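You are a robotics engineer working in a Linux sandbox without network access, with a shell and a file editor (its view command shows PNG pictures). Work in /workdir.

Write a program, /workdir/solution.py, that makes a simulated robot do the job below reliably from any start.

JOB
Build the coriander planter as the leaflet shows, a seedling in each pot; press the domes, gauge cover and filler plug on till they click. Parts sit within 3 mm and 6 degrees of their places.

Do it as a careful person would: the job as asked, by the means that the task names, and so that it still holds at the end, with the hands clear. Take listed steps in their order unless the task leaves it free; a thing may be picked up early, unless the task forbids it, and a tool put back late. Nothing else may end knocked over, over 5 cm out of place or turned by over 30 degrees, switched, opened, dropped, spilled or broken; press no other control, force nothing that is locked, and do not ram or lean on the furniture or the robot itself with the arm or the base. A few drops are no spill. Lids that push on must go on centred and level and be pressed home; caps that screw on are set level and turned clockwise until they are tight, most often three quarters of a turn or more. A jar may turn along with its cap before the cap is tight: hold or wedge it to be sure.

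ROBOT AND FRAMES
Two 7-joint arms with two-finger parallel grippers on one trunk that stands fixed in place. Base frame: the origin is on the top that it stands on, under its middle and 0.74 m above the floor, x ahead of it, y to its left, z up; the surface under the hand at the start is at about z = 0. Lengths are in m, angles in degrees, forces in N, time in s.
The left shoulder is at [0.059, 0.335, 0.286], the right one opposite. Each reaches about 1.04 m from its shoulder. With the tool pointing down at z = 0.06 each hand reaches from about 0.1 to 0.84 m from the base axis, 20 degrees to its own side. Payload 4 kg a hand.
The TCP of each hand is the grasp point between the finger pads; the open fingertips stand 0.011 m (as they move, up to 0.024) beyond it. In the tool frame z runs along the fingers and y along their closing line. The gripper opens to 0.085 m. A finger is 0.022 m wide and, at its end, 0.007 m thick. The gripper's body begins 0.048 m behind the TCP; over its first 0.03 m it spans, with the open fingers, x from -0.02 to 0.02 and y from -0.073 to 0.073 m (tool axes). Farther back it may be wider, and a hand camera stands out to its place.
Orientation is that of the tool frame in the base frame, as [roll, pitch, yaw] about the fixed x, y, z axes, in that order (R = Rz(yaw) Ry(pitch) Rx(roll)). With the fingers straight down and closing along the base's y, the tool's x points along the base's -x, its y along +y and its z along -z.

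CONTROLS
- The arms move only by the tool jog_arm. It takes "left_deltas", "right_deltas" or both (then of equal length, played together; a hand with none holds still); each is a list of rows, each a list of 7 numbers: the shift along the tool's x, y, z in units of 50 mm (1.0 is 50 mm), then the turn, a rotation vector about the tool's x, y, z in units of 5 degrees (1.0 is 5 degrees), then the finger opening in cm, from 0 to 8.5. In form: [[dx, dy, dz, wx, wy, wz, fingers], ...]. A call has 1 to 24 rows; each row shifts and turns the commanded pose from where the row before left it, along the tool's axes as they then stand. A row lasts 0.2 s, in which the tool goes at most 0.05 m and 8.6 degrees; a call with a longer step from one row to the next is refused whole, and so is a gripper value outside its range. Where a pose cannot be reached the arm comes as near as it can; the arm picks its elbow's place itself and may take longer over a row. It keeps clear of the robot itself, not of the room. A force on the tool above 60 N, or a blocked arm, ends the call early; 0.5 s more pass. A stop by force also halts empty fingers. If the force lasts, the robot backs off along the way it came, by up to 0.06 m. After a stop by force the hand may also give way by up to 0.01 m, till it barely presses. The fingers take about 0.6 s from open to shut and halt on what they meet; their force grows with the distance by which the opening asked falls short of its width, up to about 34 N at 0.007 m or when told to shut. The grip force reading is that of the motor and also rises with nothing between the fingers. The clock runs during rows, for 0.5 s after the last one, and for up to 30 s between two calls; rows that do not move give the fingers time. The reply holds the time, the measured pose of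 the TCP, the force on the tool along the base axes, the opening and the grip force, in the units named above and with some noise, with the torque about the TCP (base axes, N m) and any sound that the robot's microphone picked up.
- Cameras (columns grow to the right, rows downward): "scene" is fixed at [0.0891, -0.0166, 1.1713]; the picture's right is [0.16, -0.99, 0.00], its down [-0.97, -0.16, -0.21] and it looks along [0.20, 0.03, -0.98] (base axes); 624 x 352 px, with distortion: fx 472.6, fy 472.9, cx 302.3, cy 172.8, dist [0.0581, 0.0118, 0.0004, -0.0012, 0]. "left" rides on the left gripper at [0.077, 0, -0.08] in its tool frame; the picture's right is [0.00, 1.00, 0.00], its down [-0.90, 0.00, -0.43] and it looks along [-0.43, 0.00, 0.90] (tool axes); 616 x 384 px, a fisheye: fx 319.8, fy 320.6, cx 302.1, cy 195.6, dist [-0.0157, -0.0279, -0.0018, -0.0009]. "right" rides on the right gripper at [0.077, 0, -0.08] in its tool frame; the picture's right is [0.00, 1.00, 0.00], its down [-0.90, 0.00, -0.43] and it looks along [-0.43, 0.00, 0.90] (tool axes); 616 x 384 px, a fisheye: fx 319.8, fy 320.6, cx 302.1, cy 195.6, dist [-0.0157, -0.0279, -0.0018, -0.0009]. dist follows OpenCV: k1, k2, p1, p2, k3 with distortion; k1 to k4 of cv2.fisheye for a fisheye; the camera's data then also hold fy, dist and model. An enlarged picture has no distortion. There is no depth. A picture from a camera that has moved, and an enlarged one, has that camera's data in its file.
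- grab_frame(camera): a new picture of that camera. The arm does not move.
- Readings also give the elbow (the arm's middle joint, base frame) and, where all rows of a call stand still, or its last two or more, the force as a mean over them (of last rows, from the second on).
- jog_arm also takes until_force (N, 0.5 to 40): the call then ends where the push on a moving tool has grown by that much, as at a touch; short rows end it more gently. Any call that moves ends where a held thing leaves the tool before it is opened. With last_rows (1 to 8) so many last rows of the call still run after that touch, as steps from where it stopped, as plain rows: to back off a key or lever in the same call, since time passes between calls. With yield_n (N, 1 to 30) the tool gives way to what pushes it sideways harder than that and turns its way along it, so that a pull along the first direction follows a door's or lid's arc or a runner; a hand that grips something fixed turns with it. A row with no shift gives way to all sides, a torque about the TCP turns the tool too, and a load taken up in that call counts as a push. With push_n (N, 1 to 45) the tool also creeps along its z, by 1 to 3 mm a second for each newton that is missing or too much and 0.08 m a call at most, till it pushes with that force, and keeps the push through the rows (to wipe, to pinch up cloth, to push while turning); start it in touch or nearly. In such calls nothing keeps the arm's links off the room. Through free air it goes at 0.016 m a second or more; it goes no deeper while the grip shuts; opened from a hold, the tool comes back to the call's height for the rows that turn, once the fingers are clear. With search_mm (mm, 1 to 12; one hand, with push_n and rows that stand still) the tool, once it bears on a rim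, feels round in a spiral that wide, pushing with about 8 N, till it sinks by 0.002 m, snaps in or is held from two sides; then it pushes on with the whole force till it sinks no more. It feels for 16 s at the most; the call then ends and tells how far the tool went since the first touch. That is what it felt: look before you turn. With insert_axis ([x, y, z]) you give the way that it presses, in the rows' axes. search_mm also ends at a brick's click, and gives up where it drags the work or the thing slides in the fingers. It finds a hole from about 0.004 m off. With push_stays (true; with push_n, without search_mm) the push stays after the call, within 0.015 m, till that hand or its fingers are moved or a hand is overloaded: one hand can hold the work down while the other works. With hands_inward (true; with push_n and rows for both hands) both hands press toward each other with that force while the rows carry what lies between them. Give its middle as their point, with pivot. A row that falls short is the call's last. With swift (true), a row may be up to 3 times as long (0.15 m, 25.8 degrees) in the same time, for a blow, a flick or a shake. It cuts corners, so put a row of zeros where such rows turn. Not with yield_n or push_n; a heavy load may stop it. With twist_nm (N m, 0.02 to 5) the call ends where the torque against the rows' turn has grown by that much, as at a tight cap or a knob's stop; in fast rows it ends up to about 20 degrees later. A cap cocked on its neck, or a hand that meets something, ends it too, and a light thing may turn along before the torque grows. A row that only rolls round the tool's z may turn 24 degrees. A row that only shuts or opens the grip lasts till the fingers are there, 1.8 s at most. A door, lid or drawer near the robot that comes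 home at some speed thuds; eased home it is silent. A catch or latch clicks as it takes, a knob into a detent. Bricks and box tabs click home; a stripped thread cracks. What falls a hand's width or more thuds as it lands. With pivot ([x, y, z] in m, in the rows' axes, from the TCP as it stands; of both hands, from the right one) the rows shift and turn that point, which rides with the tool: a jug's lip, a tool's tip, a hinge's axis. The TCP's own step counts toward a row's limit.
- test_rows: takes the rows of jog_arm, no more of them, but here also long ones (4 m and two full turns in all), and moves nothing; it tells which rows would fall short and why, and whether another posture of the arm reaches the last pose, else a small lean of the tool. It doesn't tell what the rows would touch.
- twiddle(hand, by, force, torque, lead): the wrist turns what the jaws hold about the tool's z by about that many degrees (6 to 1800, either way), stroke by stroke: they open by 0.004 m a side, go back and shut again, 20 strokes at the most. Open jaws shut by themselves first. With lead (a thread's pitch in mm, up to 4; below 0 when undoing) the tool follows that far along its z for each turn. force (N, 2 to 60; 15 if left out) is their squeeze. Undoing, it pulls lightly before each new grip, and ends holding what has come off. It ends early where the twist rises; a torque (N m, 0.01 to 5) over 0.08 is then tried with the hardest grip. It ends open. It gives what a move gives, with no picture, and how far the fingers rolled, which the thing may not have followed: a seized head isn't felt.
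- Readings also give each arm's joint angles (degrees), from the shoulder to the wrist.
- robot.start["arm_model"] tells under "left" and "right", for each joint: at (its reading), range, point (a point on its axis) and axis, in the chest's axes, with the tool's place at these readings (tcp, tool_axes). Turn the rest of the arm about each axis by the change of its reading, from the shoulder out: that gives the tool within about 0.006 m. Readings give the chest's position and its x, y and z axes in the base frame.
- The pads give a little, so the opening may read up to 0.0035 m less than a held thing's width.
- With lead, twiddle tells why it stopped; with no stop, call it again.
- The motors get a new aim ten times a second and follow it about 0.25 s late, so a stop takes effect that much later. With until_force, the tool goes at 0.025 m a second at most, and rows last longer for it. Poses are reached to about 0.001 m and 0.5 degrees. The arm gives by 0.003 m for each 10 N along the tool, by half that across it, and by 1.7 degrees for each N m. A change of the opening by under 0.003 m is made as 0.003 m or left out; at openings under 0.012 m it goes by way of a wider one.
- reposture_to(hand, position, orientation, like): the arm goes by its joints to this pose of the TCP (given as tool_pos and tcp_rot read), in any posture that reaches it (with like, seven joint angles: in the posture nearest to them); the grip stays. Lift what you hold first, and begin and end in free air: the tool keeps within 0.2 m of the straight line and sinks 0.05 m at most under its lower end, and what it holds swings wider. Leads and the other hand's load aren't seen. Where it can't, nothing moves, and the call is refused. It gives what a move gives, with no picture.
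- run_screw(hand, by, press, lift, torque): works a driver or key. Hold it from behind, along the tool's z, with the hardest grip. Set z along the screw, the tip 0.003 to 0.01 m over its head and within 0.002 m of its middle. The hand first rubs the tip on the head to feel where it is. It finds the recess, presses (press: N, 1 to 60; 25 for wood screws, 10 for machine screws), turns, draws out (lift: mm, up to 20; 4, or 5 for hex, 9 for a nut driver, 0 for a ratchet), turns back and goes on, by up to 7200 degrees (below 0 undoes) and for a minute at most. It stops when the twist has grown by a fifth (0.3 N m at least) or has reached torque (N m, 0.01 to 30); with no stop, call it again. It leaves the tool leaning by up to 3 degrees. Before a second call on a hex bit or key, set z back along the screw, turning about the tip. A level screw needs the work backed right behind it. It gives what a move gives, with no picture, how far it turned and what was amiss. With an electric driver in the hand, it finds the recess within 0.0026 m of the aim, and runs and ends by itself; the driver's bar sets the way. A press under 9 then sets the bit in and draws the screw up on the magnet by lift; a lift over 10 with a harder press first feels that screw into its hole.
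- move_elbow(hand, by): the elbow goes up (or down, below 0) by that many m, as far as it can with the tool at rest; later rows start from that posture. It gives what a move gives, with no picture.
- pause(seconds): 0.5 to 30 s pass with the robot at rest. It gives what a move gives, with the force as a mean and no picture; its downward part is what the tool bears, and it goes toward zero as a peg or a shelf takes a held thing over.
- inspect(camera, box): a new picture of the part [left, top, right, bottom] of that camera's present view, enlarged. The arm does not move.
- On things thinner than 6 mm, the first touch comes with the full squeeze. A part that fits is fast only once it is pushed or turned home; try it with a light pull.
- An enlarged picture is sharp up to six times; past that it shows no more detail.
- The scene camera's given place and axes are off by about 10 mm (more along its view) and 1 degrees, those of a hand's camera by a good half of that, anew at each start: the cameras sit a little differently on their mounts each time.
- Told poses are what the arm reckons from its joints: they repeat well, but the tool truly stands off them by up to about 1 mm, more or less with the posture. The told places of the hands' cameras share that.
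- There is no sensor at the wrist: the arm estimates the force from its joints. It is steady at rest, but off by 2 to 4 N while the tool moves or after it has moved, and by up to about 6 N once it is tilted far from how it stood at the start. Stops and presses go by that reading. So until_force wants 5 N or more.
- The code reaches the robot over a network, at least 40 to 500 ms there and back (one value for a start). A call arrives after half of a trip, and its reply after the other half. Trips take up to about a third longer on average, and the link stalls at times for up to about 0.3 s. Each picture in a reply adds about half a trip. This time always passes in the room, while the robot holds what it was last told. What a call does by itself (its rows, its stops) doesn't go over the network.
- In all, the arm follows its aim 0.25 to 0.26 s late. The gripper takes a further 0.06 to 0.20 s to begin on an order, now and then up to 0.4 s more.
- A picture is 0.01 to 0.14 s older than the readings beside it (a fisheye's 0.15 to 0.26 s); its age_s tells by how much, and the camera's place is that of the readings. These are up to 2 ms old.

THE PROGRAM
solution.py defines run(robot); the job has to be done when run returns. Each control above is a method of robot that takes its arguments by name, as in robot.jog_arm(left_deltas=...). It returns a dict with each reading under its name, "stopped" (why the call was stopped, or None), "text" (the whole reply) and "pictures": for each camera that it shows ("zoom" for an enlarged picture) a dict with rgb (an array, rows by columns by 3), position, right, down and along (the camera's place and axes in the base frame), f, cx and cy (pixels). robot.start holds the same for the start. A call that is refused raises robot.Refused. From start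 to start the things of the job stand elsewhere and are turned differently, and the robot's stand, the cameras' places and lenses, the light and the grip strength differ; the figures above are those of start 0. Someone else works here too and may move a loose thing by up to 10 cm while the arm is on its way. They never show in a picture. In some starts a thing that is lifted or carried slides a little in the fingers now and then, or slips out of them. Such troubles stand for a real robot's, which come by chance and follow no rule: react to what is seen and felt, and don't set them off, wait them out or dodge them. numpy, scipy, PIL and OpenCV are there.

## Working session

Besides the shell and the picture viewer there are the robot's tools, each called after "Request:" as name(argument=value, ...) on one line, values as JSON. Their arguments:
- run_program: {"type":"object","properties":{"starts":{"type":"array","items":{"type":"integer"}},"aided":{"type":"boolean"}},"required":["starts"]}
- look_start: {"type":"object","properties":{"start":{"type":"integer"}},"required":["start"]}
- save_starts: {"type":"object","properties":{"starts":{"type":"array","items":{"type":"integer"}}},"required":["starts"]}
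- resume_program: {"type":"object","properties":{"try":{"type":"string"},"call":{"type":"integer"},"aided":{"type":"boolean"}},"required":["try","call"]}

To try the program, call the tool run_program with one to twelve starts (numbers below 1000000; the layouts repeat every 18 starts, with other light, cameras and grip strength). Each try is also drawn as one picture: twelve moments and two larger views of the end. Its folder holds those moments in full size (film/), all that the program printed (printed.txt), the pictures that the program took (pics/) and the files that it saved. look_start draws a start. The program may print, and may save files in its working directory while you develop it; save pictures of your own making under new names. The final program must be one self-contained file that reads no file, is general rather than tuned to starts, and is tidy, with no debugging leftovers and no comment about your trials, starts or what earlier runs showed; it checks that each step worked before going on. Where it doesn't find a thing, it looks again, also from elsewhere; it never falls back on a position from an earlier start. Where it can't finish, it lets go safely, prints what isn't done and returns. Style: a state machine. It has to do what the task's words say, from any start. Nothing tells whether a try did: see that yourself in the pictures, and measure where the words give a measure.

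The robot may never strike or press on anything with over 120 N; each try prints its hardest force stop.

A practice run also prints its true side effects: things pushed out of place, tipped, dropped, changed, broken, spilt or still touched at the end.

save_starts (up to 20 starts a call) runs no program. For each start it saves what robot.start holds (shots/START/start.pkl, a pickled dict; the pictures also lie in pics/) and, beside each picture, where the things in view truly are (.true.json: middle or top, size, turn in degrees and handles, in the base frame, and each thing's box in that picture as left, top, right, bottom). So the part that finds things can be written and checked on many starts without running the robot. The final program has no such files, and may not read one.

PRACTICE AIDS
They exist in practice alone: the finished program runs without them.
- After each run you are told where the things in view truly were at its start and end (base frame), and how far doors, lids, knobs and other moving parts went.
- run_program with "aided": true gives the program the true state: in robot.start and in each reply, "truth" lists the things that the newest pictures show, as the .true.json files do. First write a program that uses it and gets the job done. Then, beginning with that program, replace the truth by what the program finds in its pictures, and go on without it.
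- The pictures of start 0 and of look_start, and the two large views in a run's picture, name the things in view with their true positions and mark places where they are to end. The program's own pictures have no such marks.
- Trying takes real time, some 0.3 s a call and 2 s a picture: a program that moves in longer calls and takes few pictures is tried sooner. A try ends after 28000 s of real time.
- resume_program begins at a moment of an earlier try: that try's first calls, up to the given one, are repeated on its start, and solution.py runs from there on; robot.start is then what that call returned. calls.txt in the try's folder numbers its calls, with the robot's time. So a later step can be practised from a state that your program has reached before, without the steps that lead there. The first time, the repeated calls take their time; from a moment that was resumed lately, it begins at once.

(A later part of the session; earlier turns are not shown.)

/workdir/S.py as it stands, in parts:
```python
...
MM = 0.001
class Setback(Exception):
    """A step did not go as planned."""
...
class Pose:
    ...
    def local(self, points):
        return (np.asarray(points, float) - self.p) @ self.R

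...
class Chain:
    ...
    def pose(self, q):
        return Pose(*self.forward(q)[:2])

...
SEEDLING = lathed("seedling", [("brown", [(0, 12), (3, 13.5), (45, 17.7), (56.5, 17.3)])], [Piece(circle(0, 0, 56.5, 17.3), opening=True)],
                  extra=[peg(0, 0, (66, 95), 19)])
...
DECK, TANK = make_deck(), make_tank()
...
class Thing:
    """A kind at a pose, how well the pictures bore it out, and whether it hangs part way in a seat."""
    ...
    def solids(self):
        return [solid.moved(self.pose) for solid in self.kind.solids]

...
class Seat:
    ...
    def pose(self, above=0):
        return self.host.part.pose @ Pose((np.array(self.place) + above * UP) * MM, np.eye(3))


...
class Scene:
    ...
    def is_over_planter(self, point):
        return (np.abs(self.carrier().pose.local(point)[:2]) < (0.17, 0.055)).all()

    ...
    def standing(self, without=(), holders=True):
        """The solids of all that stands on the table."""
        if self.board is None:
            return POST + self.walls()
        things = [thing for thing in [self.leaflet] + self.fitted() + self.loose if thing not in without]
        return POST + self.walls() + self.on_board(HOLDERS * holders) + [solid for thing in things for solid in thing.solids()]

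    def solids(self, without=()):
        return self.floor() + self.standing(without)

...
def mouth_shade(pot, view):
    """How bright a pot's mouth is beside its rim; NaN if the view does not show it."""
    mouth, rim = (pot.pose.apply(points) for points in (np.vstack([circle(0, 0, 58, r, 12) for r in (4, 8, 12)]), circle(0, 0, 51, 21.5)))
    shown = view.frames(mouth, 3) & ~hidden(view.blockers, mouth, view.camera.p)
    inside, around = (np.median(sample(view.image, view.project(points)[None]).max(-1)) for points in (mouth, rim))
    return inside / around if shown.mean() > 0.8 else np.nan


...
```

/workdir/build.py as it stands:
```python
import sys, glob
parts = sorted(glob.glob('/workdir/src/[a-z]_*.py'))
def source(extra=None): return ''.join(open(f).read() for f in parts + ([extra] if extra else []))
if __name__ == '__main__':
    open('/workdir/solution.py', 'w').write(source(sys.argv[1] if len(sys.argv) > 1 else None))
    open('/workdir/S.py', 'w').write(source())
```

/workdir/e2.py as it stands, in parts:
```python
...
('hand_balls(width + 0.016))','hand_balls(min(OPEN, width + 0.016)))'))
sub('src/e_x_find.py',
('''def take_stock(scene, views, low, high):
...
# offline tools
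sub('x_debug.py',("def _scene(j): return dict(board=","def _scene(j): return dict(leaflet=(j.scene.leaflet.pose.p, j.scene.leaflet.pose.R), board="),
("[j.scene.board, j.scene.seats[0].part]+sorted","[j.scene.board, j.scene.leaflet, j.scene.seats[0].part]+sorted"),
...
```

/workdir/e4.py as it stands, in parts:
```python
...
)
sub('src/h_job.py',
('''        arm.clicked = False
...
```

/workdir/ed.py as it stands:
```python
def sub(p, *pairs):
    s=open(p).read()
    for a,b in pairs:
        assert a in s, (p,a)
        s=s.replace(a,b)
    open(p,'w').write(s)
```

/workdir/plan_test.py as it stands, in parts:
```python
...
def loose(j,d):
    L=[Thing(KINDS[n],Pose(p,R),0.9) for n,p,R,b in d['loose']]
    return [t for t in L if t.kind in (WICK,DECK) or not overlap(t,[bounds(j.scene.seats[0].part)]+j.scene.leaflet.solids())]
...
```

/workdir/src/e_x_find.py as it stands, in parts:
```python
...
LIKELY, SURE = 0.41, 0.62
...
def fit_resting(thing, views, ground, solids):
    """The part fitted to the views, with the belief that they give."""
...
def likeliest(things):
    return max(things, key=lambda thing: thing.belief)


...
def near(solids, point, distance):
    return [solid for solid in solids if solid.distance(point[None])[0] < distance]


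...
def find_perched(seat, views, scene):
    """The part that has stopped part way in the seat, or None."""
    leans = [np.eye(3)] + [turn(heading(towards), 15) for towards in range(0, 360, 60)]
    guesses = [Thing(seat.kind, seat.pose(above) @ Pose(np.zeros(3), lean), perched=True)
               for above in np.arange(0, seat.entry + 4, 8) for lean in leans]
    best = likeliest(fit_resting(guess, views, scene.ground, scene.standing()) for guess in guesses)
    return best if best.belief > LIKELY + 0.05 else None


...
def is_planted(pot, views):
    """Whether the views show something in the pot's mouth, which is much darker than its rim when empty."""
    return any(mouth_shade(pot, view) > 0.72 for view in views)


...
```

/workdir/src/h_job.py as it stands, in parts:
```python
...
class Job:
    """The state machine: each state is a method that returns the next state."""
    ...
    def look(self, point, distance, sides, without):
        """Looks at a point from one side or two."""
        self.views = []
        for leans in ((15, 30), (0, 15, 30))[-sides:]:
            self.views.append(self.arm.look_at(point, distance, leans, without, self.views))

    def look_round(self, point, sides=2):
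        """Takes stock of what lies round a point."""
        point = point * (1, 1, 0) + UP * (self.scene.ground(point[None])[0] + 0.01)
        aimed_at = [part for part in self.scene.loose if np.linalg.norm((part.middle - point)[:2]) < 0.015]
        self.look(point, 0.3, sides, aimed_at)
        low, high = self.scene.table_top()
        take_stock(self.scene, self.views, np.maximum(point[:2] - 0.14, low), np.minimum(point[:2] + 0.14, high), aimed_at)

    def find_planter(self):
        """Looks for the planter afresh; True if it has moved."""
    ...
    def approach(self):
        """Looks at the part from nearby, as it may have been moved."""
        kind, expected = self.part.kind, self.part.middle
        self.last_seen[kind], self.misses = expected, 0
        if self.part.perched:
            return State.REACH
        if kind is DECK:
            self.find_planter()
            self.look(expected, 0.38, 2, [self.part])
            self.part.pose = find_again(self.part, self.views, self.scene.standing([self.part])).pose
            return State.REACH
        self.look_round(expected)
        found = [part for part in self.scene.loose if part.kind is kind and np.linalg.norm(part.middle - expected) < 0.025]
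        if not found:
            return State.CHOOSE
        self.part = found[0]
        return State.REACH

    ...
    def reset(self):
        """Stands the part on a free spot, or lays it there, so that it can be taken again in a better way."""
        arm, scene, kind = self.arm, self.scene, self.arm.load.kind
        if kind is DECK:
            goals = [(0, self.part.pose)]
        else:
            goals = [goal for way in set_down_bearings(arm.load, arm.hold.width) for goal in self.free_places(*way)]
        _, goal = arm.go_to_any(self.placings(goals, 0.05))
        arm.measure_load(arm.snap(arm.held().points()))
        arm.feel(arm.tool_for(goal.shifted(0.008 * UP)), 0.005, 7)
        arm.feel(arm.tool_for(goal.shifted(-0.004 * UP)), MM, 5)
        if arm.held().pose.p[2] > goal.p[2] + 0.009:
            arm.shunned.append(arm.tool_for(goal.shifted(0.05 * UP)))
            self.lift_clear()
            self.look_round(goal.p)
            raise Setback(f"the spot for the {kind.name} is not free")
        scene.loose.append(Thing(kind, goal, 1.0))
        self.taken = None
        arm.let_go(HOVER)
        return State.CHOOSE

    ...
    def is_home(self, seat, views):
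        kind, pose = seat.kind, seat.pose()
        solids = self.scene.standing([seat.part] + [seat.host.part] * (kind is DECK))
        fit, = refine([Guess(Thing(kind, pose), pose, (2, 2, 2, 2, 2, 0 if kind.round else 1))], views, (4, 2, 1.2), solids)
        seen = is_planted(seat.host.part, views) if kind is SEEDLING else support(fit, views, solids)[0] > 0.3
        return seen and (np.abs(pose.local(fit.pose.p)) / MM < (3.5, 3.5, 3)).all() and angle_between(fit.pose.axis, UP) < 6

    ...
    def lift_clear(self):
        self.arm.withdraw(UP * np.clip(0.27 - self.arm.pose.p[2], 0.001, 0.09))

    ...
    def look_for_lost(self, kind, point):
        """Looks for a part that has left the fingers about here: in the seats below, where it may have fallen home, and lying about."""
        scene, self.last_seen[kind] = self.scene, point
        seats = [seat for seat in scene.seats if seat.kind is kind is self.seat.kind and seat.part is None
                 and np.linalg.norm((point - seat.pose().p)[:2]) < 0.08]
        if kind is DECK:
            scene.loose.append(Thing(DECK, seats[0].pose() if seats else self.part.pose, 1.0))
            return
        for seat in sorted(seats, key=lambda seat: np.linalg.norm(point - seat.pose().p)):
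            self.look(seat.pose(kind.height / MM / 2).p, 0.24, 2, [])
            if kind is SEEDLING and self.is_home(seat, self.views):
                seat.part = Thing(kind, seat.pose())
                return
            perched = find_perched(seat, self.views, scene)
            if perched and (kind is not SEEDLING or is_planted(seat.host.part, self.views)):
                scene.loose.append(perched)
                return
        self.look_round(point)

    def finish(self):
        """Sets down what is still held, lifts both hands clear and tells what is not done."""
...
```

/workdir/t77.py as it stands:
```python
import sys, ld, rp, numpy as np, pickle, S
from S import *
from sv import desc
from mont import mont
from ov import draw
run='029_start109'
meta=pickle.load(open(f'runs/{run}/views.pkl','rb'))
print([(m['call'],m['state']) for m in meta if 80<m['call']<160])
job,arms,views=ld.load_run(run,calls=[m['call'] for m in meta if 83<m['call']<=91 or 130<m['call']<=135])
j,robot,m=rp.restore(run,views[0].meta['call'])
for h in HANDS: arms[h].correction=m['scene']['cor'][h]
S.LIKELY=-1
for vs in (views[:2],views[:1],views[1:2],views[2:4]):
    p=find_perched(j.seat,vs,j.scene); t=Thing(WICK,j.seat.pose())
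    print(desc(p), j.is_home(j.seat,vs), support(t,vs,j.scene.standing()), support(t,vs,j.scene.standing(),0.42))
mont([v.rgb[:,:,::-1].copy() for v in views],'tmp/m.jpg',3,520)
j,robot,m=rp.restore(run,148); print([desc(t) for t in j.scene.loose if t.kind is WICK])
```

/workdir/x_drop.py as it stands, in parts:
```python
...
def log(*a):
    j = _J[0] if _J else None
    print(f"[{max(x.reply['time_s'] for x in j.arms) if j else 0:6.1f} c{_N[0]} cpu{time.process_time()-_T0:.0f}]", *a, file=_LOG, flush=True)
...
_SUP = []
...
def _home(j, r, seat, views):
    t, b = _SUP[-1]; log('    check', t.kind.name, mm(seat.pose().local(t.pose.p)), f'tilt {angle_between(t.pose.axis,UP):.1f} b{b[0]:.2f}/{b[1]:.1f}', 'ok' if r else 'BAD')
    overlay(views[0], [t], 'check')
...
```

```bash
cd /workdir && cat src/e_vision.py && cat src/g_grasp.py
```

```text
# ---------------------------------------------------------------- seeing

# For each colour: weights of log red, green and blue, scaled so that a clear edge against the surroundings makes a step of 1.
CUES = {"orange": (2.5, -2, -0.5), "red": (1.5, -1.5, 0), "green": (-1.2, 2.4, -1.2), "blue": (0, -2.4, 2.4), "teal": (-2, 1, 1),
        "brown": (2.5, -3, -0.5), "black": (-0.7, -0.7, -0.7), "white": (0.8, 0.8, 0.8), "milky": (4, -8, 10), "grey": (5, -8, 3), "": (0, 0, 0)}


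def camera_pose(picture):
    axes = np.stack([picture["right"], picture["down"], picture["along"]], 1)
    return Pose(np.array(picture["position"], float), Rotation.from_matrix(axes).as_matrix())


def sample(image, uv):
    return cv2.remap(image, np.ascontiguousarray(uv, np.float32), None, cv2.INTER_LINEAR)


class View:
    """An enlarged picture of a hand's camera, with the solids that stood in its way."""

    def __init__(self, picture, arm, blockers):
        self.arm, self.blockers = arm, blockers
        self.told, self.f = camera_pose(picture), picture["f"]
        self.centre = np.array([picture["cx"], picture["cy"]], np.float32)
        self.image = cv2.GaussianBlur(picture["rgb"].astype(np.float32), (0, 0), 0.8) + 10
        self.size = np.array(self.image.shape[1::-1])

    @property
    def camera(self):
        return self.told.nudged(self.arm.correction)

    def pixels(self, local):
        return local[..., :2] * (self.f / np.maximum(local[..., 2:], 0.01)) + self.centre

    def project(self, points):
        return self.pixels(self.camera.local(points))

    def frames(self, points, border=0):
        uv = self.project(points)
        return ((uv > border) & (uv < self.size - 1 - border)).all(-1)

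    def normals(self, points, tangents):
        along = unit(self.project(points + tangents * MM) - self.project(points))
        return np.stack([along[:, 1], -along[:, 0]], 1)

    def free_ground(self, solids, height=0.035, step=8):
        """A mask of where the picture shows the level plane at that height."""
        camera = self.camera
        uv = np.stack(np.meshgrid(*[(np.arange(n // step) + 0.5) * step for n in self.size]), -1)
        rays = np.dstack([(uv - self.centre) / self.f, np.ones(uv.shape[:2])]) @ camera.R.T
        ground = camera.p + rays * ((height - camera.p[2]) / np.minimum(rays[..., 2:], -0.05))
        free = ~hidden(self.blockers + solids, ground.reshape(-1, 3), camera.p).reshape(uv.shape[:2])
        return cv2.resize(np.float32(free), tuple(self.size))

    def cue(self, colour, blur):
        return cv2.GaussianBlur(np.log(self.image) @ np.float32(CUES[colour]), (0, 0), blur)

    def stands_out(self, colour, free, layers, reach):
        """Which points of a grid lie, in any of its layers, within reach of a small patch of the colour."""
        scale = self.f / self.camera.p[2]
        patches = cv2.morphologyEx(self.cue(colour, 0.003 * scale), cv2.MORPH_TOPHAT, np.ones((int(0.08 * scale),) * 2))
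        patches = cv2.dilate(patches * free, np.ones((int(2 * reach * scale),) * 2))
        return np.max([sample(patches, self.project(layer)) for layer in layers], 0) > 0.6

    def slopes(self, colour, blur, free):
        """Where the colour's cue falls off, each edge as a vector no longer than 1; and where the view is free."""
        slope = np.dstack(np.gradient(self.cue(colour, blur))[::-1]) * np.float32(-2.5 * blur)
        slope /= np.sqrt((slope ** 2).sum(-1, keepdims=True) + 0.3)
        return np.dstack([slope * free[..., None], free])


def outline(kind, eye, count):
    """About so many points of the outline that an eye sees, their tangents and their pieces' numbers, in the kind's frame.

    Points with more of the same colour beside them get the number -1."""
    view = frame_about(unit(UP * kind.height / 2 - eye))

    def flat(points):
        seen = (points - eye) @ view
        return 1000 * seen[:, :2] / np.maximum(seen[:, 2:], 0.01)

    loops = []
    for piece in kind.pieces:
        order = cv2.convexHull(np.float32(flat(piece.points)), returnPoints=False)[:, 0]
        loops.append(piece.points[np.append(order, order[0])[::-1 if piece.opening else 1]])
    runs = [np.append(0, np.cumsum(np.linalg.norm(np.diff(loop, axis=0), axis=1))) for loop in loops]
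    spacing = sum(run[-1] for run in runs) / count
    found = []
    for i, (piece, loop, run) in enumerate(zip(kind.pieces, loops, runs)):
        n = int(max(run[-1] / spacing, count / 20, 4))
        at = (np.arange(n) + 0.5) * run[-1] / n
        j = np.searchsorted(run, at) - 1
        tangents = unit(loop[j + 1] - loop[j])
        points = loop[j] + tangents * (at - run[j])[:, None]
        number = np.full(n, i)
        for other, border in zip(kind.pieces, loops):
            if kind.round and other is not piece and not (piece.opening or other.opening) and piece.colour in (other.colour, "milky"):
                beside, border = flat(points + unit(np.cross(tangents, points - eye)) * MM), flat(border)
                a, b = np.diff(border, axis=0), beside[:, None] - border[:-1]
                number[(a[:, 0] * b[..., 1] > a[:, 1] * b[..., 0]).all(1)] = -1
        keep = piece.side * (np.cross(tangents, UP) * (eye - points)).sum(1) >= 0
        found.append((points[keep], tangents[keep], number[keep]))
    points, tangents, pieces = map(np.concatenate, zip(*found))
    keep = ~hidden(kind.opaque, points, eye)
    return points[keep], tangents[keep], pieces[keep]


@dataclass
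class Edges:
    """The edges that a view shows near a thing's outline."""
    view: View
    points: np.ndarray
    normals: np.ndarray
    found: np.ndarray
    offset: np.ndarray
    strength: np.ndarray
    in_place: np.ndarray
    colour: np.ndarray
    pieces: np.ndarray
    scale: float


def find_edges(view, thing, window, solids, count=120):
    """Looks across the thing's outline, this far to both sides, for the clearest edge."""
    eye = view.camera.p
    points, tangents, pieces = outline(thing.kind, thing.pose.local(eye), count)
    placed = thing.pose.apply(points)
    scale = view.f / np.linalg.norm(thing.middle - eye)
    reach = max(window * scale, 3.0)
    keep = view.frames(placed, reach / 2 + 3) & ~hidden(view.blockers + solids, placed + 1.5 * MM * unit(eye - placed), eye)
    if keep.sum() < 8:
        return None
    uv, normals = view.project(placed[keep]), view.normals(placed[keep], tangents[keep] @ thing.pose.R.T)
    step = max(reach / 14, 0.5)
    across = np.arange(-int(reach / step) - 2, int(reach / step) + 3) * step
    lines = uv[:, None] + across[:, None] * normals[:, None]
    aside = normals[:, None, ::-1] * (1, -1) * np.clip(0.0007 * scale, 1.2, 2.5)
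    values = np.mean([sample(view.image, np.clip(lines + k * aside, 0, view.size - 1)) for k in range(-2, 3)], 0)
    drop = (values[:, :-4] - values[:, 4:]) / values.mean(1, keepdims=True)
    cues = np.array([CUES[piece.colour] for piece in thing.kind.pieces] + [CUES[""]])[pieces[keep]]
    signed = (drop * cues[:, None]).sum(-1)
    plain = np.linalg.norm(drop, axis=-1)
    across = across[2:-2]
    merit = plain * (1 + np.tanh(4 * signed) * 0.6) * np.exp(-0.5 * (across / reach) ** 2)
    rows, best = np.arange(len(uv)), np.clip(merit.argmax(1), 1, len(across) - 2)
    a, b, c = (plain[rows, best + k] for k in (-1, 0, 1))
    offset = across[best] + step * np.clip(0.5 * (a - c) / np.minimum(a - 2 * b + c, -1e-6), -1, 1)
    colour = np.where(cues.any(1), signed[rows, best], np.nan)
    return Edges(view, points[keep], normals, uv + offset[:, None] * normals, offset, b, plain[:, np.abs(across) < 0.8].max(1), colour, pieces[keep], scale)


@dataclass
class Guess:
    """A thing's pose, with how far it may be off: three shifts (mm) and three turns (degrees) along a frame's axes."""
    thing: Thing
    frame: Pose
    spread: tuple

    def moved(self, step):
        return self.frame.nudged(step) @ self.frame.inverse() @ self.thing.pose


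def refine(guesses, views, windows, solids=(), calibrating=None):
    """Moves the guesses onto the edges in the views, through ever narrower windows (mm); may also correct an arm's camera."""
    spread = np.array([guess.spread for guess in guesses] + [(8, 8, 8, 1, 1, 1)] * bool(calibrating)) * np.repeat([MM, np.pi / 180], 3)
    free, x = np.flatnonzero(spread), np.zeros(spread.shape)
    if calibrating:
        x[-1] = calibrating.correction

    def misses(x):
        poses = [guess.moved(step) for guess, step in zip(guesses, x)]
        cameras = {view: view.told.nudged(x[-1]) for view in views} if calibrating else fixed
        return np.concatenate([((e.view.pixels(cameras[e.view].local(poses[i].apply(e.points))) - e.found) * e.normals).sum(1) for i, e in seen])

    fixed = {view: view.camera for view in views}
    for window in windows:
        seen = [(i, find_edges(view, Thing(guess.thing.kind, guess.moved(x[i])), window * MM, list(solids)))
                for i, guess in enumerate(guesses) for view in views]
        seen = [(i, e) for i, e in seen if e]
        if not seen:
            break
        width = np.concatenate([np.full(len(e.offset), max(window * MM * e.scale / 5, 0.6)) for _, e in seen])
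        trust = np.concatenate([np.minimum(e.strength / 0.08, 1) ** 2 for _, e in seen]) / width ** 2 / 8
        miss = misses(x)
        J = np.stack([misses(x + 1e-5 * (np.arange(x.size) == k).reshape(x.shape)) - miss for k in free], 1) / 1e-5
        prior, change = 1 / spread.flat[free] ** 2, np.zeros(len(free))
        for soft in (4, 2, 1, 1, 1):
            weight = trust / (1 + ((miss + J @ change) / (width * soft)) ** 2) ** 2
            change = -np.linalg.solve((J.T * weight) @ J + np.diag(prior), (J.T * weight) @ miss + prior * x.flat[free])
        x.flat[free] += change
        if calibrating:
            calibrating.correction = x[-1].copy()
    return [replace(guess.thing, pose=guess.moved(step)) for guess, step in zip(guesses, x)]


def support(thing, views, solids=(), contrast=0.0):
    """The share of the thing's outline that the views show, colour by colour, and how many views' worth of it lay open.

    The share is cut where the colour falls off by less than the given contrast across the outline.
    Of a faint thing both the clear wall and the bold ring have to show."""
    seen = [e for e in (find_edges(view, thing, 3 * MM, list(solids)) for view in views) if e]
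    if not seen:
        return 0.0, 0.0
    hits = np.concatenate([(np.abs(e.offset) < max(0.7 * MM * e.scale, 1.2)) * np.clip(e.strength / 0.03 - 0.5, 0, 1)
                           * np.where(np.isnan(e.colour), 1, np.clip(0.25 + e.colour * 4, 0, 1)) for e in seen])
    pieces, steps, in_place = (np.concatenate(one) for one in zip(*[(e.pieces, e.colour, e.in_place) for e in seen]))
    colours = np.array([piece.colour for piece in thing.kind.pieces])[pieces]
    groups = {colour: (colours == colour) & (pieces >= 0) for colour in set(colours[pieces >= 0])}
    if thing.kind.faint:
        bold = np.clip(in_place / 0.1 - 0.5, 0, 1) * (1 + hits) / 2
        wall, ring = hits[groups.get("milky", [])], bold[groups.get("white", [])]
        return np.sqrt(wall.sum() / (len(wall) + 2) * ring.sum() / (len(ring) + 2)), len(hits) / 100
    weights = [min(group.sum(), 25 * len(seen)) for group in groups.values()]
    share = sum(w * hits[group].mean() for w, group in zip(weights, groups.values())) / (sum(weights) + 2)
    if contrast and not np.isnan(steps).all():
        share *= np.clip(np.nanmedian(steps) / contrast, 0.55, 1)
    return share, len(hits) / 100


def search(kind, views, spots, step, groups, count):
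    """For each group of bearings the likeliest poses of a kind over a grid of spots; views come with their masks of free ground."""
    bearings = sum(groups, [])
    colours = np.array([piece.colour for piece in kind.pieces] + [""])
    coloured = kind.round and not kind.faint
    likely = np.full(spots.shape[:2], not coloured)
    for view, free in views if coloured else []:
        layers = [spots + UP * min(kind.height * 0.8, 0.09), spots + UP * 0.015]
        likely |= view.stands_out(colours[colours != ""][-1], free, layers, 0.026 if kind in (COVER, FLOAT) else 0.008)
    likely &= spots[..., 2] >= 0
    cells = np.argwhere(likely)
    tiles = cells // max(20, int(0.1 / step)) @ (1000, 1)
    total, seen = np.zeros((2, len(cells), len(bearings)), np.float32)
    for view, free in views:
        camera = view.camera
        slopes = {colour: view.slopes(colour, 0.55 * step * view.f / camera.p[2], free) for colour in set(colours) - {""}}
        shown = view.frames(spots[likely], -30)
        for tile in np.unique(tiles[shown]):
            chosen = np.flatnonzero(shown & (tiles == tile))
            places = spots[tuple(cells[chosen].T)]
            middle, local = places.mean(0), np.float32(camera.local(places))
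            outlines = [rough_outline(posed(kind, middle + UP * height, R), camera.p) for R, height in bearings]
            points, tangents, pieces = map(np.concatenate, zip(*outlines))
            owners = np.repeat(np.eye(len(bearings), dtype=np.float32), [len(one[0]) for one in outlines], 0)
            for colour, image in slopes.items():
                own = colours[pieces] == colour
                if own.any():
                    normals = np.float32(view.normals(points[own], tangents[own]))
                    values = sample(image, view.pixels(local[:, None] + np.float32((points[own] - middle) @ camera.R)))
                    total[chosen] += (values[..., 0] * normals[:, 0] + values[..., 1] * normals[:, 1]) @ owners[own]
                    seen[chosen] += values[..., 2] @ owners[own]
    found = []
    scores = np.split(total / (np.maximum(seen, 40) + 10), np.cumsum([len(group) for group in groups]), 1)
    for group, score in zip(groups, scores):
        best = np.zeros(likely.shape, np.float32)
        best[likely] = score.max(1)
        around = cv2.dilate(best, np.ones((max(7, round(0.033 / step)),) * 2))
        peaks = np.flatnonzero(((best >= around) & (best > min(0.2, 45 * step)))[likely])
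        peaks = peaks[np.argsort(-best[likely][peaks])][:count]
        found += [posed(kind, spots[tuple(cells[i])] + UP * group[k][1], group[k][0]) for i, k in zip(peaks, score[peaks].argmax(1))]
    return found


def grid(low, high, step, ground):
    spots = np.stack(np.meshgrid(*[np.arange(a, b, step) for a, b in zip(low[:2], high[:2])], [0.0], indexing="ij"), -1)[:, :, 0]
    spots[..., 2] = ground(spots)
    return spots


def posed(kind, middle, R):
    return Thing(kind, Pose(middle - R[:, 2] * kind.height / 2, R))


def upended(thing):
    return posed(thing.kind, thing.middle, thing.pose.R @ turn(EY, 180))


@lru_cache(maxsize=None)
def stock_outline(kind, slope, remove, round_about):
    eye = turn(UP, round_about) @ turn(EY, slope) @ UP * 1.3 ** remove + UP * kind.height / 2
    return outline(kind, eye, 120 if not kind.round else 48 + 16 * (len(kind.pieces) - 1))


def rough_outline(thing, eye):
    """The outline in the base frame, taken from a stock of outlines for similar views."""
    kind, pose = thing.kind, thing.pose
    x, y, z = pose.local(eye) - UP * kind.height / 2
    slope, about = np.degrees(np.arctan2(np.hypot(x, y), z)), np.degrees(np.arctan2(y, x))
    remove = round(np.log(np.sqrt(x * x + y * y + z * z)) / np.log(1.3))
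    if kind.round:
        pose, about = Pose(pose.p, pose.R @ turn(UP, about)), 0
    points, tangents, pieces = stock_outline(kind, round(slope / 6) * 6, remove, round(about / 30) * 30)
    return pose.apply(points), tangents @ pose.R.T, pieces


# ---------------------------------------------------------------- ways to hold a part

# In mm: the width and the fingertips' height for a hold from above; the width and the pads' height for a slanted one.
GRIPS = {WICK: (12, 21, 12, 24), FLOAT: (15, 82, 15, 85), PLUG: (29.4, 12, 29.4, 20), COVER: (29.3, 24, 29.5, 30),
         POT: (46.7, 41.2, 56, 37.6), SEEDLING: (35.4, 45, 35.4, 47), DOME: (53, 44, 53, 48)}
# The width and the pads' height for holds nearer the ends, where there is no room for the others.
SPARE_GRIPS = {WICK: [(12, 12), (12, 32)], FLOAT: [(15, 35), (15, 10), (15, 102)], PLUG: [(29.4, 15)], COVER: [(29.8, 14), (29.3, 45), (30, 4)],
               POT: [(40, 13), (38, 4)], SEEDLING: [(31, 20), (28.5, 7)], DOME: [(53.2, 20), (52, 64)]}
SLANTS = (180,) + tuple(side * slant for slant in (20, 35, 45, 55, 63, 90, 115, 135) for side in (1, -1))
STEEPEST = 64
REGRASP = 4


@dataclass
class Hold:
    """A tool pose that takes a part, the part's width there, how far the fingers open for it, and how it turns as they shut."""
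    tool: Pose
    width: float
    cost: float
    opening: float
    twist: Pose

    def is_from_above(self, part):
        return angle_between(self.tool.axis, -part.pose.axis) < 5


def hold_at(tip, R, width, cost):
    return Hold(Pose(tip - fingertip(width) * R[:, 2], R), width, cost, width, Pose(np.zeros(3), np.eye(3)))


def lifted(tool, part):
    return tool.shifted((0.09 if part.perched else 0.05) * UP)


def deck_holds(deck):
    """By the handle, or by the web between the middle holes."""
    ways = [((0, 45, 14), 0, 10, 0), ((np.mean(STATIONS[1:3]), 0, 3), 90, 21, 2), ((np.mean(STATIONS[2:]), 0, 3), 90, 21, 2.5)]
    return [hold_at(deck.pose.apply(np.array(tip) * MM), deck.pose.R @ tool_down(yaw + flip), width * MM, cost)
            for tip, yaw, width, cost in ways for flip in (0, 180)]


def air_under_hand(tool, width):
    """The height of the hand's lowest point as it lets go of a part of that width."""
    balls = carried(np.vstack([hand_balls(width), hand_balls(width + 0.011)]), tool.p, tool.R)
    return (balls[:, 2] - balls[:, 3]).min()


def can_stand(tool, width):
    """Whether a part can be stood on the table from this hold, given in the part's frame."""
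    return angle_between(tool.axis, -UP) < STEEPEST + 6 and air_under_hand(tool, width) > 0.001


def approaches(part, slant, yaw=0):
    """The tool's axes all round a part, slanted so far from its axis, that are steep and level enough."""
    every = own_frame(part).R @ turn(UP, np.arange(0, 360, 15.0)) @ turn(EY, slant) @ tool_down(yaw)
    return every[(every[:, 2, 2] < -np.cos(np.radians(STEEPEST))) & (np.abs(every[:, 2, 1]) < 0.6)]


def own_frame(part):
    axis = part.pose.axis
    return Pose(part.pose.p, turn(UP, heading_of(axis)) @ turn(EY, angle_between(axis, UP)))


def slanted_holds(part, width, height, floor, cost):
    """Holds with the pads at that height on the part, from which it has to be set down and taken again."""
    found = [hold_at(part.pose.apply(height * UP) + PAD * R[:, 2], R, width,
                     cost + REGRASP * (slant == 180) + 2 * abs(R[2, 1]) + max(0, angle_between(R[:, 2], -UP) - 50, abs(slant) % 90 - 50) / 25)
             for slant in SLANTS for R in approaches(part, slant)]
    return [replace(hold, cost=hold.cost + REGRASP * (1 if can_stand(own_frame(part).inverse() @ hold.tool, width) else 2))
            for hold in off_the_floor(found, part, floor)]


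def skewed_holds(part, width, height, floor):
    """Holds that meet a lying part askew and turn it as the fingers shut."""
    found, centre, skin = [], part.pose.apply(height * UP), part.pose.apply(part.kind.skin)
    for skew in (20, -20, 40, -40):
        twist = Pose(centre - turn(UP, skew) @ centre, turn(UP, skew))
        for hold in slanted_holds(Thing(part.kind, twist @ part.pose), width, height, floor, 6 + abs(skew) / 20):
            x, y, z = hold.tool.local(skin).T
            span = 2 * np.abs(y[(np.abs(x) < PAD + 0.004) & (z < fingertip(width) + 0.004)]).max(initial=width / 2)
            found.append(replace(hold, twist=twist, opening=np.ceil(span / 0.004) * 0.004))
    return found


def holds(part, floor):
    """Ways to hold a part; the cost tells how far it then still is from being ready for its seat."""
    if not part.kind.round:
        return deck_holds(part)
    top_width, tip_height, *side_grip = np.array(GRIPS[part.kind]) * MM
    spare_grips = np.array(SPARE_GRIPS[part.kind]) * MM
    found = [hold_at(part.pose.apply(tip_height * UP), R, top_width, 0) for R in approaches(part, 0)] + slanted_holds(part, *side_grip, floor, 0)
    for cost, grip in enumerate(spare_grips if part.pose.axis[2] < 0.8 else []):
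        found += slanted_holds(part, *grip, floor, 2 + 2 * cost)
    for grip in [side_grip, spare_grips[0]] * is_lying(part):
        found += skewed_holds(part, *grip, floor)
    if is_lying(part) and part.kind in (WICK, *FLAT_TOPPED):
        by_its_ends = [hold_at(part.middle + min(PAD, 0.028 - top_width / 2) * R[:, 2], R, part.kind.height, 2 * REGRASP + 1.5)
                       for yaw in (90, 270) for R in approaches(part, 90, yaw)]
        found += off_the_floor(by_its_ends, part, floor)
    return found


def off_the_floor(holds, part, floor):
    """Holds of one width, drawn back till the fingertips clear the floor; without those whose pads would then miss the part."""
    if not holds:
        return []
    axis, width = part.pose.axis, holds[0].width
    p, R = stacked([hold.tool for hold in holds])
    tips = np.vstack([balls[balls[:, 2] > -0.01] for balls in (hand_balls(width), hand_balls(min(OPEN, width + 0.016)))])
    back = -unit(R[..., 2] - np.outer(R[..., 2] @ axis, axis)) if is_lying(part) else np.tile(UP, (len(holds), 1))
    lifts, sunk = np.zeros((len(holds), 1)), max(0, -clearance(floor, np.insert(part.pose.apply(part.kind.skin), 3, 0, 1)))
    for _ in range(4):
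        lifts[:, 0] += np.maximum(0.0017 - clearance(floor, carried(tips, p + lifts * back, R)), 0) / np.maximum(back[:, 2], 0.3)
    return [replace(hold, tool=hold.tool.shifted(lift * way)) for hold, lift, way in zip(holds, lifts, back)
            if lift - sunk < PAD * np.abs(way @ hold.tool.R[:, ::2]).sum() - 0.0033]


def hand_room(tools, width, opening, solids, floor, load=None):
    """For each tool pose, the least room round the hand on its way in and as it shuts; negative where the floor is in the way."""
    p, R = stacked(tools)
    opened = hand_balls(opening)
    balls = np.vstack([hand_balls(width), opened] + [opened - (0, 0, back, 0) for back in (0.012, 0.03, 0.055)])
    balls = carried(balls, p, R)
    return np.where(clearance(floor, balls) > 0.0003, clearance(solids, balls), -1)


def clear_holds(part, solids, floor, least=0.0015):
    """The holds for which there is room, each with the fingers' opening that suits it best."""
    clear, every = [], holds(part, floor) + (holds(upended(part), floor) if part.kind is WICK and is_lying(part) else [])
    for width, span in {(hold.width, hold.opening) for hold in every if hold.opening < OPEN}:
        group = [hold for hold in every if (hold.width, hold.opening) == (width, span)]
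        plays = np.minimum([0.008, 0.005, 0.003], (OPEN - span) / 2)
        rooms = np.array([hand_room([hold.tool for hold in group], width, span + 2 * play, solids, floor) for play in plays])
        margins = np.minimum(rooms, plays[:, None])
        for hold, margin, room in zip(group, margins.T, rooms.T):
            best = margin.argmax()
            if margin[best] > least:
                crowding = (0.008 - margin[best]) * 200 + max(0, 0.02 - room[best]) * 25
                clear.append(replace(hold, cost=hold.cost + crowding, opening=span + 2 * plays[best]))
    return clear


def free_spots(scene, radius, giver, takers, count=8):
    """Level spots of that radius where one arm can leave a part for any of the takers, each with a cost."""
    low, high = scene.table_top()
    spots = grid(np.maximum(low + 0.1, (0.15, -1)), high - 0.1, 0.02, scene.ground).reshape(-1, 3)
    ring = spots[:, None] + radius * heading(np.arange(0, 360, 30))
    spots = spots[(np.ptp(scene.ground(ring), axis=1) < MM) & (spots[:, 2] < 0.014)]
    away = {arm: np.linalg.norm((spots - arm.chain.shoulder)[:, :2], axis=1) for arm in (giver, giver.other)}
    handy = {arm: arm.reaches_down(spots + 0.04 * UP) & (away[arm] > 0.28) & (away[arm.other] > 0.18) for arm in away}
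    balls = np.stack([np.c_[spots + UP * height, np.zeros(len(spots))] for height in (0.01, 0.04, 0.08)], 1)
    room = clearance(scene.standing(), balls, 0.09)
    way = np.linalg.norm(spots - (giver.pose.p + scene.carrier().pose.p) / 2, axis=1)
    cost = (0.09 - room) * 40 + way * 2 + 1.5 * ~handy[giver] + 0.5 * ~handy[takers[0]]
    cost += sum(np.linalg.norm((spots - spot)[:, :2], axis=1) < 0.06 for spot in scene.awkward_spots)
    cost[(room < max(radius, 0.035)) | ~np.any([handy[arm] for arm in takers], 0)] = np.inf
    chosen = []
    while len(chosen) < count and np.isfinite(cost.min()):
        chosen.append((spots[cost.argmin()], cost.min()))
        cost[np.linalg.norm(spots - chosen[-1][0], axis=1) < 0.06] = np.inf
    return chosen


def set_down_bearings(load, width):
    """The ways to set a held part down, each as a cost, its turn with the tool's yaw at zero, and the height of its middle."""
    kind, tool = load.kind, tool_down(0)
    axis, (pitch, lying_height) = tool @ load.pose.axis, LYING[kind]
    goals = [(UP, kind.height / 2), (turn(UP, heading_of(axis)) @ turn(EY, pitch) @ UP, lying_height), (-UP, kind.height / 2)]
    ways = []
    for regrasps, (goal, height) in enumerate(goals):
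        if angle_between(axis, goal) < STEEPEST + 6:
            R = righting(axis, goal) @ tool @ load.pose.R
            drop = max(0.0, MM - air_under_hand(posed(kind, height * UP, R).pose @ load.pose.inverse(), width))
            ways.append((regrasps * (REGRASP + 2) + drop / MM, R, height + drop))
    return ways


def uprighting_tools(part):
    """Tool poses that take a lying part so that it can be stood up."""
    width, height = np.array(GRIPS[part.kind][2:]) * MM
    frame = turn(UP, heading_of(part.pose.axis)) @ turn(EY, LYING[part.kind][0] - 45)
    return [hold_at(part.pose.apply(height * UP), frame @ tool_down(yaw), width, 0).tool for yaw in (0, 180)]
```

```bash
cd /workdir && export OMP_NUM_THREADS=1 && python3 build.py && timeout 300 python3 t77.py; grep -n "DROP wick" -A40 runs/029_start109/log.txt | cut -c1-200 | head -70
```

```text
[(89, 'RECOVER'), (91, 'RECOVER'), (93, 'APPROACH'), (95, 'APPROACH'), (99, 'GRASP'), (106, 'RESET'), (113, 'APPROACH'), (116, 'APPROACH'), (119, 'GRASP'), (128, 'CARRY'), (129, 'CARRY'), (133, 'CARRY'), (135, 'CARRY'), (138, 'RESET'), (144, 'APPROACH'), (146, 'APPROACH'), (148, 'GRASP'), (157, 'RESET')]
wick@[290, 76, 22] ax[0.17, 0.04, 0.99] b0.59 True (np.float64(0.18028846153846154), 1.6) (np.float64(0.18028846153846154), 1.6)
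wick@[292, 76, 32] ax[-0.17, 0.04, 0.98] b0.61 True (np.float64(0.30092592592592593), 0.8) (np.float64(0.30092592592592593), 0.8)
wick@[288, 76, 31] ax[0.05, 0.08, 1.0] b0.64 True (np.float64(0.046296296296296294), 0.8) (np.float64(0.046296296296296294), 0.8)
wick@[291, 75, 32] ax[-0.09, 0.12, 0.99] b0.80 True (np.float64(0.5649038461538461), 1.6) (np.float64(0.5649038461538461), 1.6)
['wick@[226, -381, 30] ax[0.0, -0.0, 1.0] b0.88', 'wick@[290, 75, 24] ax[0.09, -0.01, 1.0] b0.65', 'wick@[150, 69, 18] ax[0.0, -0.0, 1.0] b0.91']
60:[ 223.1 c82 cpu238] DROP wick 19 [-1.8, 2.6, 0.0]
61-[ 227.2 c85 cpu238] RECOVER right 
62-[ 234.6 c91 cpu239] CHOOSE right 
63-[ 234.6 c91 cpu242] APPROACH right wick@[180, -341, 18] ax[0.0, 0.0, 1.0] b0.95
64-[ 248.1 c95 cpu248] REACH right wick@[180, -342, 18] ax[0.0, 0.0, 1.0] b0.91
65-[ 256.6 c97 cpu250]     reposture_to {'hand': 'right'} [221.9, -300.1, 250.0] F [0.9, 0.5, -1.0] gap 0.0852 
66-[ 261.4 c98 cpu250] GRASP right 
67-[ 261.4 c99 cpu250]     aim wick@[180, -341, 17] ax[-0.0, -0.0, 1.0] b0.91 all 0.93 close 0.93/1.2 
68-[ 263.8 c102 cpu250]     jog_arm {'until_force': 9} [186.6, -335.5, 39.1] F [0.3, 0.5, -1.2] gap 0.022 
69-[ 268.2 c103 cpu250]     shut 12.0 30.4
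70-[ 270.0 c104 cpu250]     held wick@[180, -341, 17] ax[-0.0, -0.0, 1.0] b0.91 gap 12.0 w 12.0 open 22.0 cost 5.0 tilt 45 slant 45 foot [-21.1, 0.0, 34.6] ax [ 0.707  0.    -0.707]
71-[ 270.0 c104 cpu250] RESET right 
72-[ 273.3 c106 cpu251]     in hand foot [-22.1, 0.3, 35.7] ax [ 0.71   0.    -0.704] b0.93 
73-[ 273.3 c107 cpu251]     jog_arm {'until_force': 7} [355.2, -424.2, 49.0] F [0.6, 1.1, -1.2] gap 0.012 
74-[ 275.7 c108 cpu251]     jog_arm {'until_force': 5} [355.6, -423.8, 39.1] F [-0.3, 2.1, -1.1] gap 0.012 stopped in row 13 (right hand): touch
75-[ 279.0 c108 cpu251]     let go [350.3, -432.1, -1.7] rel seat [507.9, 59.0, -19.7] 
76-[ 282.1 c110 cpu251] CHOOSE right 
77-[ 282.1 c110 cpu254] APPROACH right wick@[350, -432, 18] ax[-0.0, -0.0, 1.0] b1.00
78-[ 291.3 c116 cpu264] REACH right wick@[350, -433, 18] ax[-0.0, 0.0, 1.0] b0.92
79-[ 304.5 c118 cpu264] GRASP right 
80-[ 304.5 c119 cpu265]     aim wick@[350, -432, 18] ax[-0.0, 0.0, 1.0] b0.92 all 0.93 close 0.93/1.2 
81-[ 306.9 c122 cpu265]     jog_arm {'until_force': 9} [350.4, -431.8, 45.0] F [0.6, -1.6, -0.5] gap 0.0276 
82-[ 311.6 c123 cpu265]     shut 11.6 29.9
83-[ 314.1 c125 cpu265]     held wick@[350, -432, 18] ax[-0.0, 0.0, 1.0] b0.92 gap 11.6 w 12.0 open 28.0 cost 0.0 tilt 0 slant 0 foot [-0.0, -0.0, 45.5] ax [-0.  0. -1.]
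84-[ 314.1 c125 cpu265] CARRY right 
85-[ 320.7 c128 cpu265]     seat [290.8, 75.9, 18.0] yaw -89.87 b0.71
86-[ 320.7 c129 cpu265]     in hand foot [1.0, 0.0, 46.2] ax [ 0.012  0.001 -1.   ] b0.68 
87-[ 320.7 c130 cpu265]     jog_arm {'until_force': 8} [291.1, 75.6, 99.2] F [0.9, -0.5, -1.8] gap 0.0116 stopped in row 4 (right hand): touch
88-[ 328.7 c135 cpu275] SETBACK carry something is in the way of the wick
89-[ 328.7 c135 cpu275] RECOVER right 
90-[ 339.2 c136 cpu275] RESET right 
91-[ 341.2 c138 cpu275]     in hand foot [0.4, 0.6, 46.1] ax [ 0.012 -0.002 -1.   ] b0.93 
92-[ 341.2 c139 cpu275]     jog_arm {'until_force': 7} [149.2, 66.8, 54.5] F [0.1, -1.9, -0.3] gap 0.0116 
93-[ 343.8 c140 cpu275]     jog_arm {'until_force': 5} [149.6, 67.4, 45.0] F [0.7, -0.5, -0.7] gap 0.0116 stopped in row 13 (right hand): touch
94-[ 347.4 c140 cpu275]     let go [150.4, 68.0, -1.1] rel seat [7.6, -140.4, -19.1] 
95-[ 350.4 c142 cpu275] CHOOSE right 
96-[ 350.4 c142 cpu277] APPROACH right wick@[150, 68, 18] ax[0.0, 0.0, 1.0] b1.00
97-[ 357.1 c146 cpu281] REACH right wick@[150, 69, 18] ax[0.0, -0.0, 1.0] b0.91
98-[ 363.2 c147 cpu282] GRASP right 
99-[ 363.2 c148 cpu283]     aim wick@[150, 69, 18] ax[0.0, 0.0, 1.0] b0.91 all 0.93 close 0.93/1.2 
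100-[ 365.7 c151 cpu283]     jog_arm {'until_force': 9} [150.3, 69.8, 44.2] F [2.5, 0.9, -2.7] gap 0.028 
```

```bash
cd /workdir && cat > /tmp/e.py <<'EOF'
from ed import sub
sub('src/h_job.py',
('''        if kind is DECK:
            self.find_planter()
            self.look(expected''','''        if kind is DECK:
            if not self.scene.is_over_planter(expected):
                self.find_planter()
            self.look(expected'''),
('''            self.lift_clear()
            self.look_round(seat.pose().p)
            raise Setback(f"something is in the way of the {seat.kind.name}")''','''            self.lift_clear()
            if not (seat.kind.round and self.look_in(seat)):
                self.look_round(seat.pose().p)
            raise Setback(f"something is in the way of the {seat.kind.name}")'''),
('''        """Looks for a part that has left the fingers about here: in the seats below, where it may have fallen home, and lying about."""''',
'''        """Looks for a part that has left the fingers about here: in the seats below, and lying about."""'''),
('''            return
        for seat in sorted(seats, key=lambda seat: np.linalg.norm(point - seat.pose().p)):
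            self.look(seat.pose(kind.height / MM / 2).p, 0.24, 2, [])
            if kind is SEEDLING and self.is_home(seat, self.views):
                seat.part = Thing(kind, seat.pose())
                return
            perched = find_perched(seat, self.views, scene)
            if perched and (kind is not SEEDLING or is_planted(seat.host.part, self.views)):
                scene.loose.append(perched)
                return
        self.look_round(point)
''','''        elif not any(self.look_in(seat) for seat in sorted(seats, key=lambda seat: np.linalg.norm(point - seat.pose().p))):
            self.look_round(point)

    def look_in(self, seat):
        """Whether a part has fallen into the seat; unless it is home and needs no click, it has to be taken again."""
        kind, scene = seat.kind, self.scene
        self.look(seat.pose(kind.height / MM / 2).p, 0.24, 2, [])
        perched = find_perched(seat, self.views, scene)
        if not (is_planted(seat.host.part, self.views) if kind is SEEDLING else perched):
            return False
        scene.loose = [part for part in scene.loose if not (part.perched and near(part.solids(), seat.pose(seat.entry).p, 0.01))]
        if not seat.clicks and self.is_home(seat, self.views):
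            seat.part = Thing(kind, seat.pose())
        elif perched:
            scene.loose.append(perched)
        return bool(seat.part or perched)
'''))
sub('src/e_x_find.py',
('''    best = likeliest(fit_resting(guess, views, scene.ground, scene.standing()) for guess in guesses)
    return best if best.belief > LIKELY + 0.05 else None''','''    fits = [fit_resting(guess, views, scene.ground, scene.standing()) for guess in guesses]
    fits = [fit for fit in fits if fit.belief > LIKELY + 0.05 and seat.pose().local(fit.pose.p)[2] > -0.006]
    return likeliest(fits) if fits else None'''))
EOF
PYTHONPATH=. python3 /tmp/e.py && export OMP_NUM_THREADS=1 && python3 build.py && sed -i 's/^S.LIKELY=-1/#S.LIKELY=-1/; s/print(desc(p), /print(p and desc(p), /' t77.py && timeout 300 python3 t77.py
```

```text
[(89, 'RECOVER'), (91, 'RECOVER'), (93, 'APPROACH'), (95, 'APPROACH'), (99, 'GRASP'), (106, 'RESET'), (113, 'APPROACH'), (116, 'APPROACH'), (119, 'GRASP'), (128, 'CARRY'), (129, 'CARRY'), (133, 'CARRY'), (135, 'CARRY'), (138, 'RESET'), (144, 'APPROACH'), (146, 'APPROACH'), (148, 'GRASP'), (157, 'RESET')]
wick@[293, 77, 36] ax[0.12, 0.21, 0.97] b0.55 True (np.float64(0.18028846153846154), 1.6) (np.float64(0.18028846153846154), 1.6)
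wick@[292, 76, 32] ax[-0.17, 0.04, 0.98] b0.61 True (np.float64(0.30092592592592593), 0.8) (np.float64(0.30092592592592593), 0.8)
wick@[288, 76, 31] ax[0.05, 0.08, 1.0] b0.64 True (np.float64(0.046296296296296294), 0.8) (np.float64(0.046296296296296294), 0.8)
wick@[291, 75, 32] ax[-0.09, 0.12, 0.99] b0.80 True (np.float64(0.5649038461538461), 1.6) (np.float64(0.5649038461538461), 1.6)
['wick@[226, -381, 30] ax[0.0, -0.0, 1.0] b0.88', 'wick@[290, 75, 24] ax[0.09, -0.01, 1.0] b0.65', 'wick@[150, 69, 18] ax[0.0, -0.0, 1.0] b0.91']
```

```bash
cd /workdir && cat > /tmp/e.py <<'EOF'
from ed import sub
sub('src/h_job.py',
('''        kind, scene = seat.kind, self.scene
        self.look(seat.pose(kind.height / MM / 2).p, 0.24, 2, [])
''','''        kind, scene = seat.kind, self.scene
        scene.loose = [part for part in scene.loose if not (part.perched and near(part.solids(), seat.pose(seat.entry).p, 0.01))]
        self.look(seat.pose(kind.height / MM / 2).p, 0.24, 2, [])
'''),
('''            return False
        scene.loose = [part for part in scene.loose if not (part.perched and near(part.solids(), seat.pose(seat.entry).p, 0.01))]
''','''            return False
'''))
sub('x_debug.py',('''    t, b = _SUP[-1]; log(''','''    if seat.kind is SEEDLING: return log('    check seedling', [round(float(mouth_shade(seat.host.part, v)), 2) for v in views], 'ok' if r else 'BAD')
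    t, b = _SUP[-1]; log('''))
EOF
PYTHONPATH=. python3 /tmp/e.py && cp x_drop.py x_drop2.py && cat >> x_drop2.py <<'EOF'
_next = Job.next_seat
Job.next_seat = lambda j: (lambda s: s if s and j.scene.seats.index(s) < 7 else None)(_next(j))
EOF
cat build.py; python3 build.py x_drop2.py
```

```text
import sys, glob
parts = sorted(glob.glob('/workdir/src/[a-z]_*.py'))
def source(extra=None): return ''.join(open(f).read() for f in parts + ([extra] if extra else []))
if __name__ == '__main__':
    open('/workdir/solution.py', 'w').write(source(sys.argv[1] if len(sys.argv) > 1 else None))
    open('/workdir/S.py', 'w').write(source())
```

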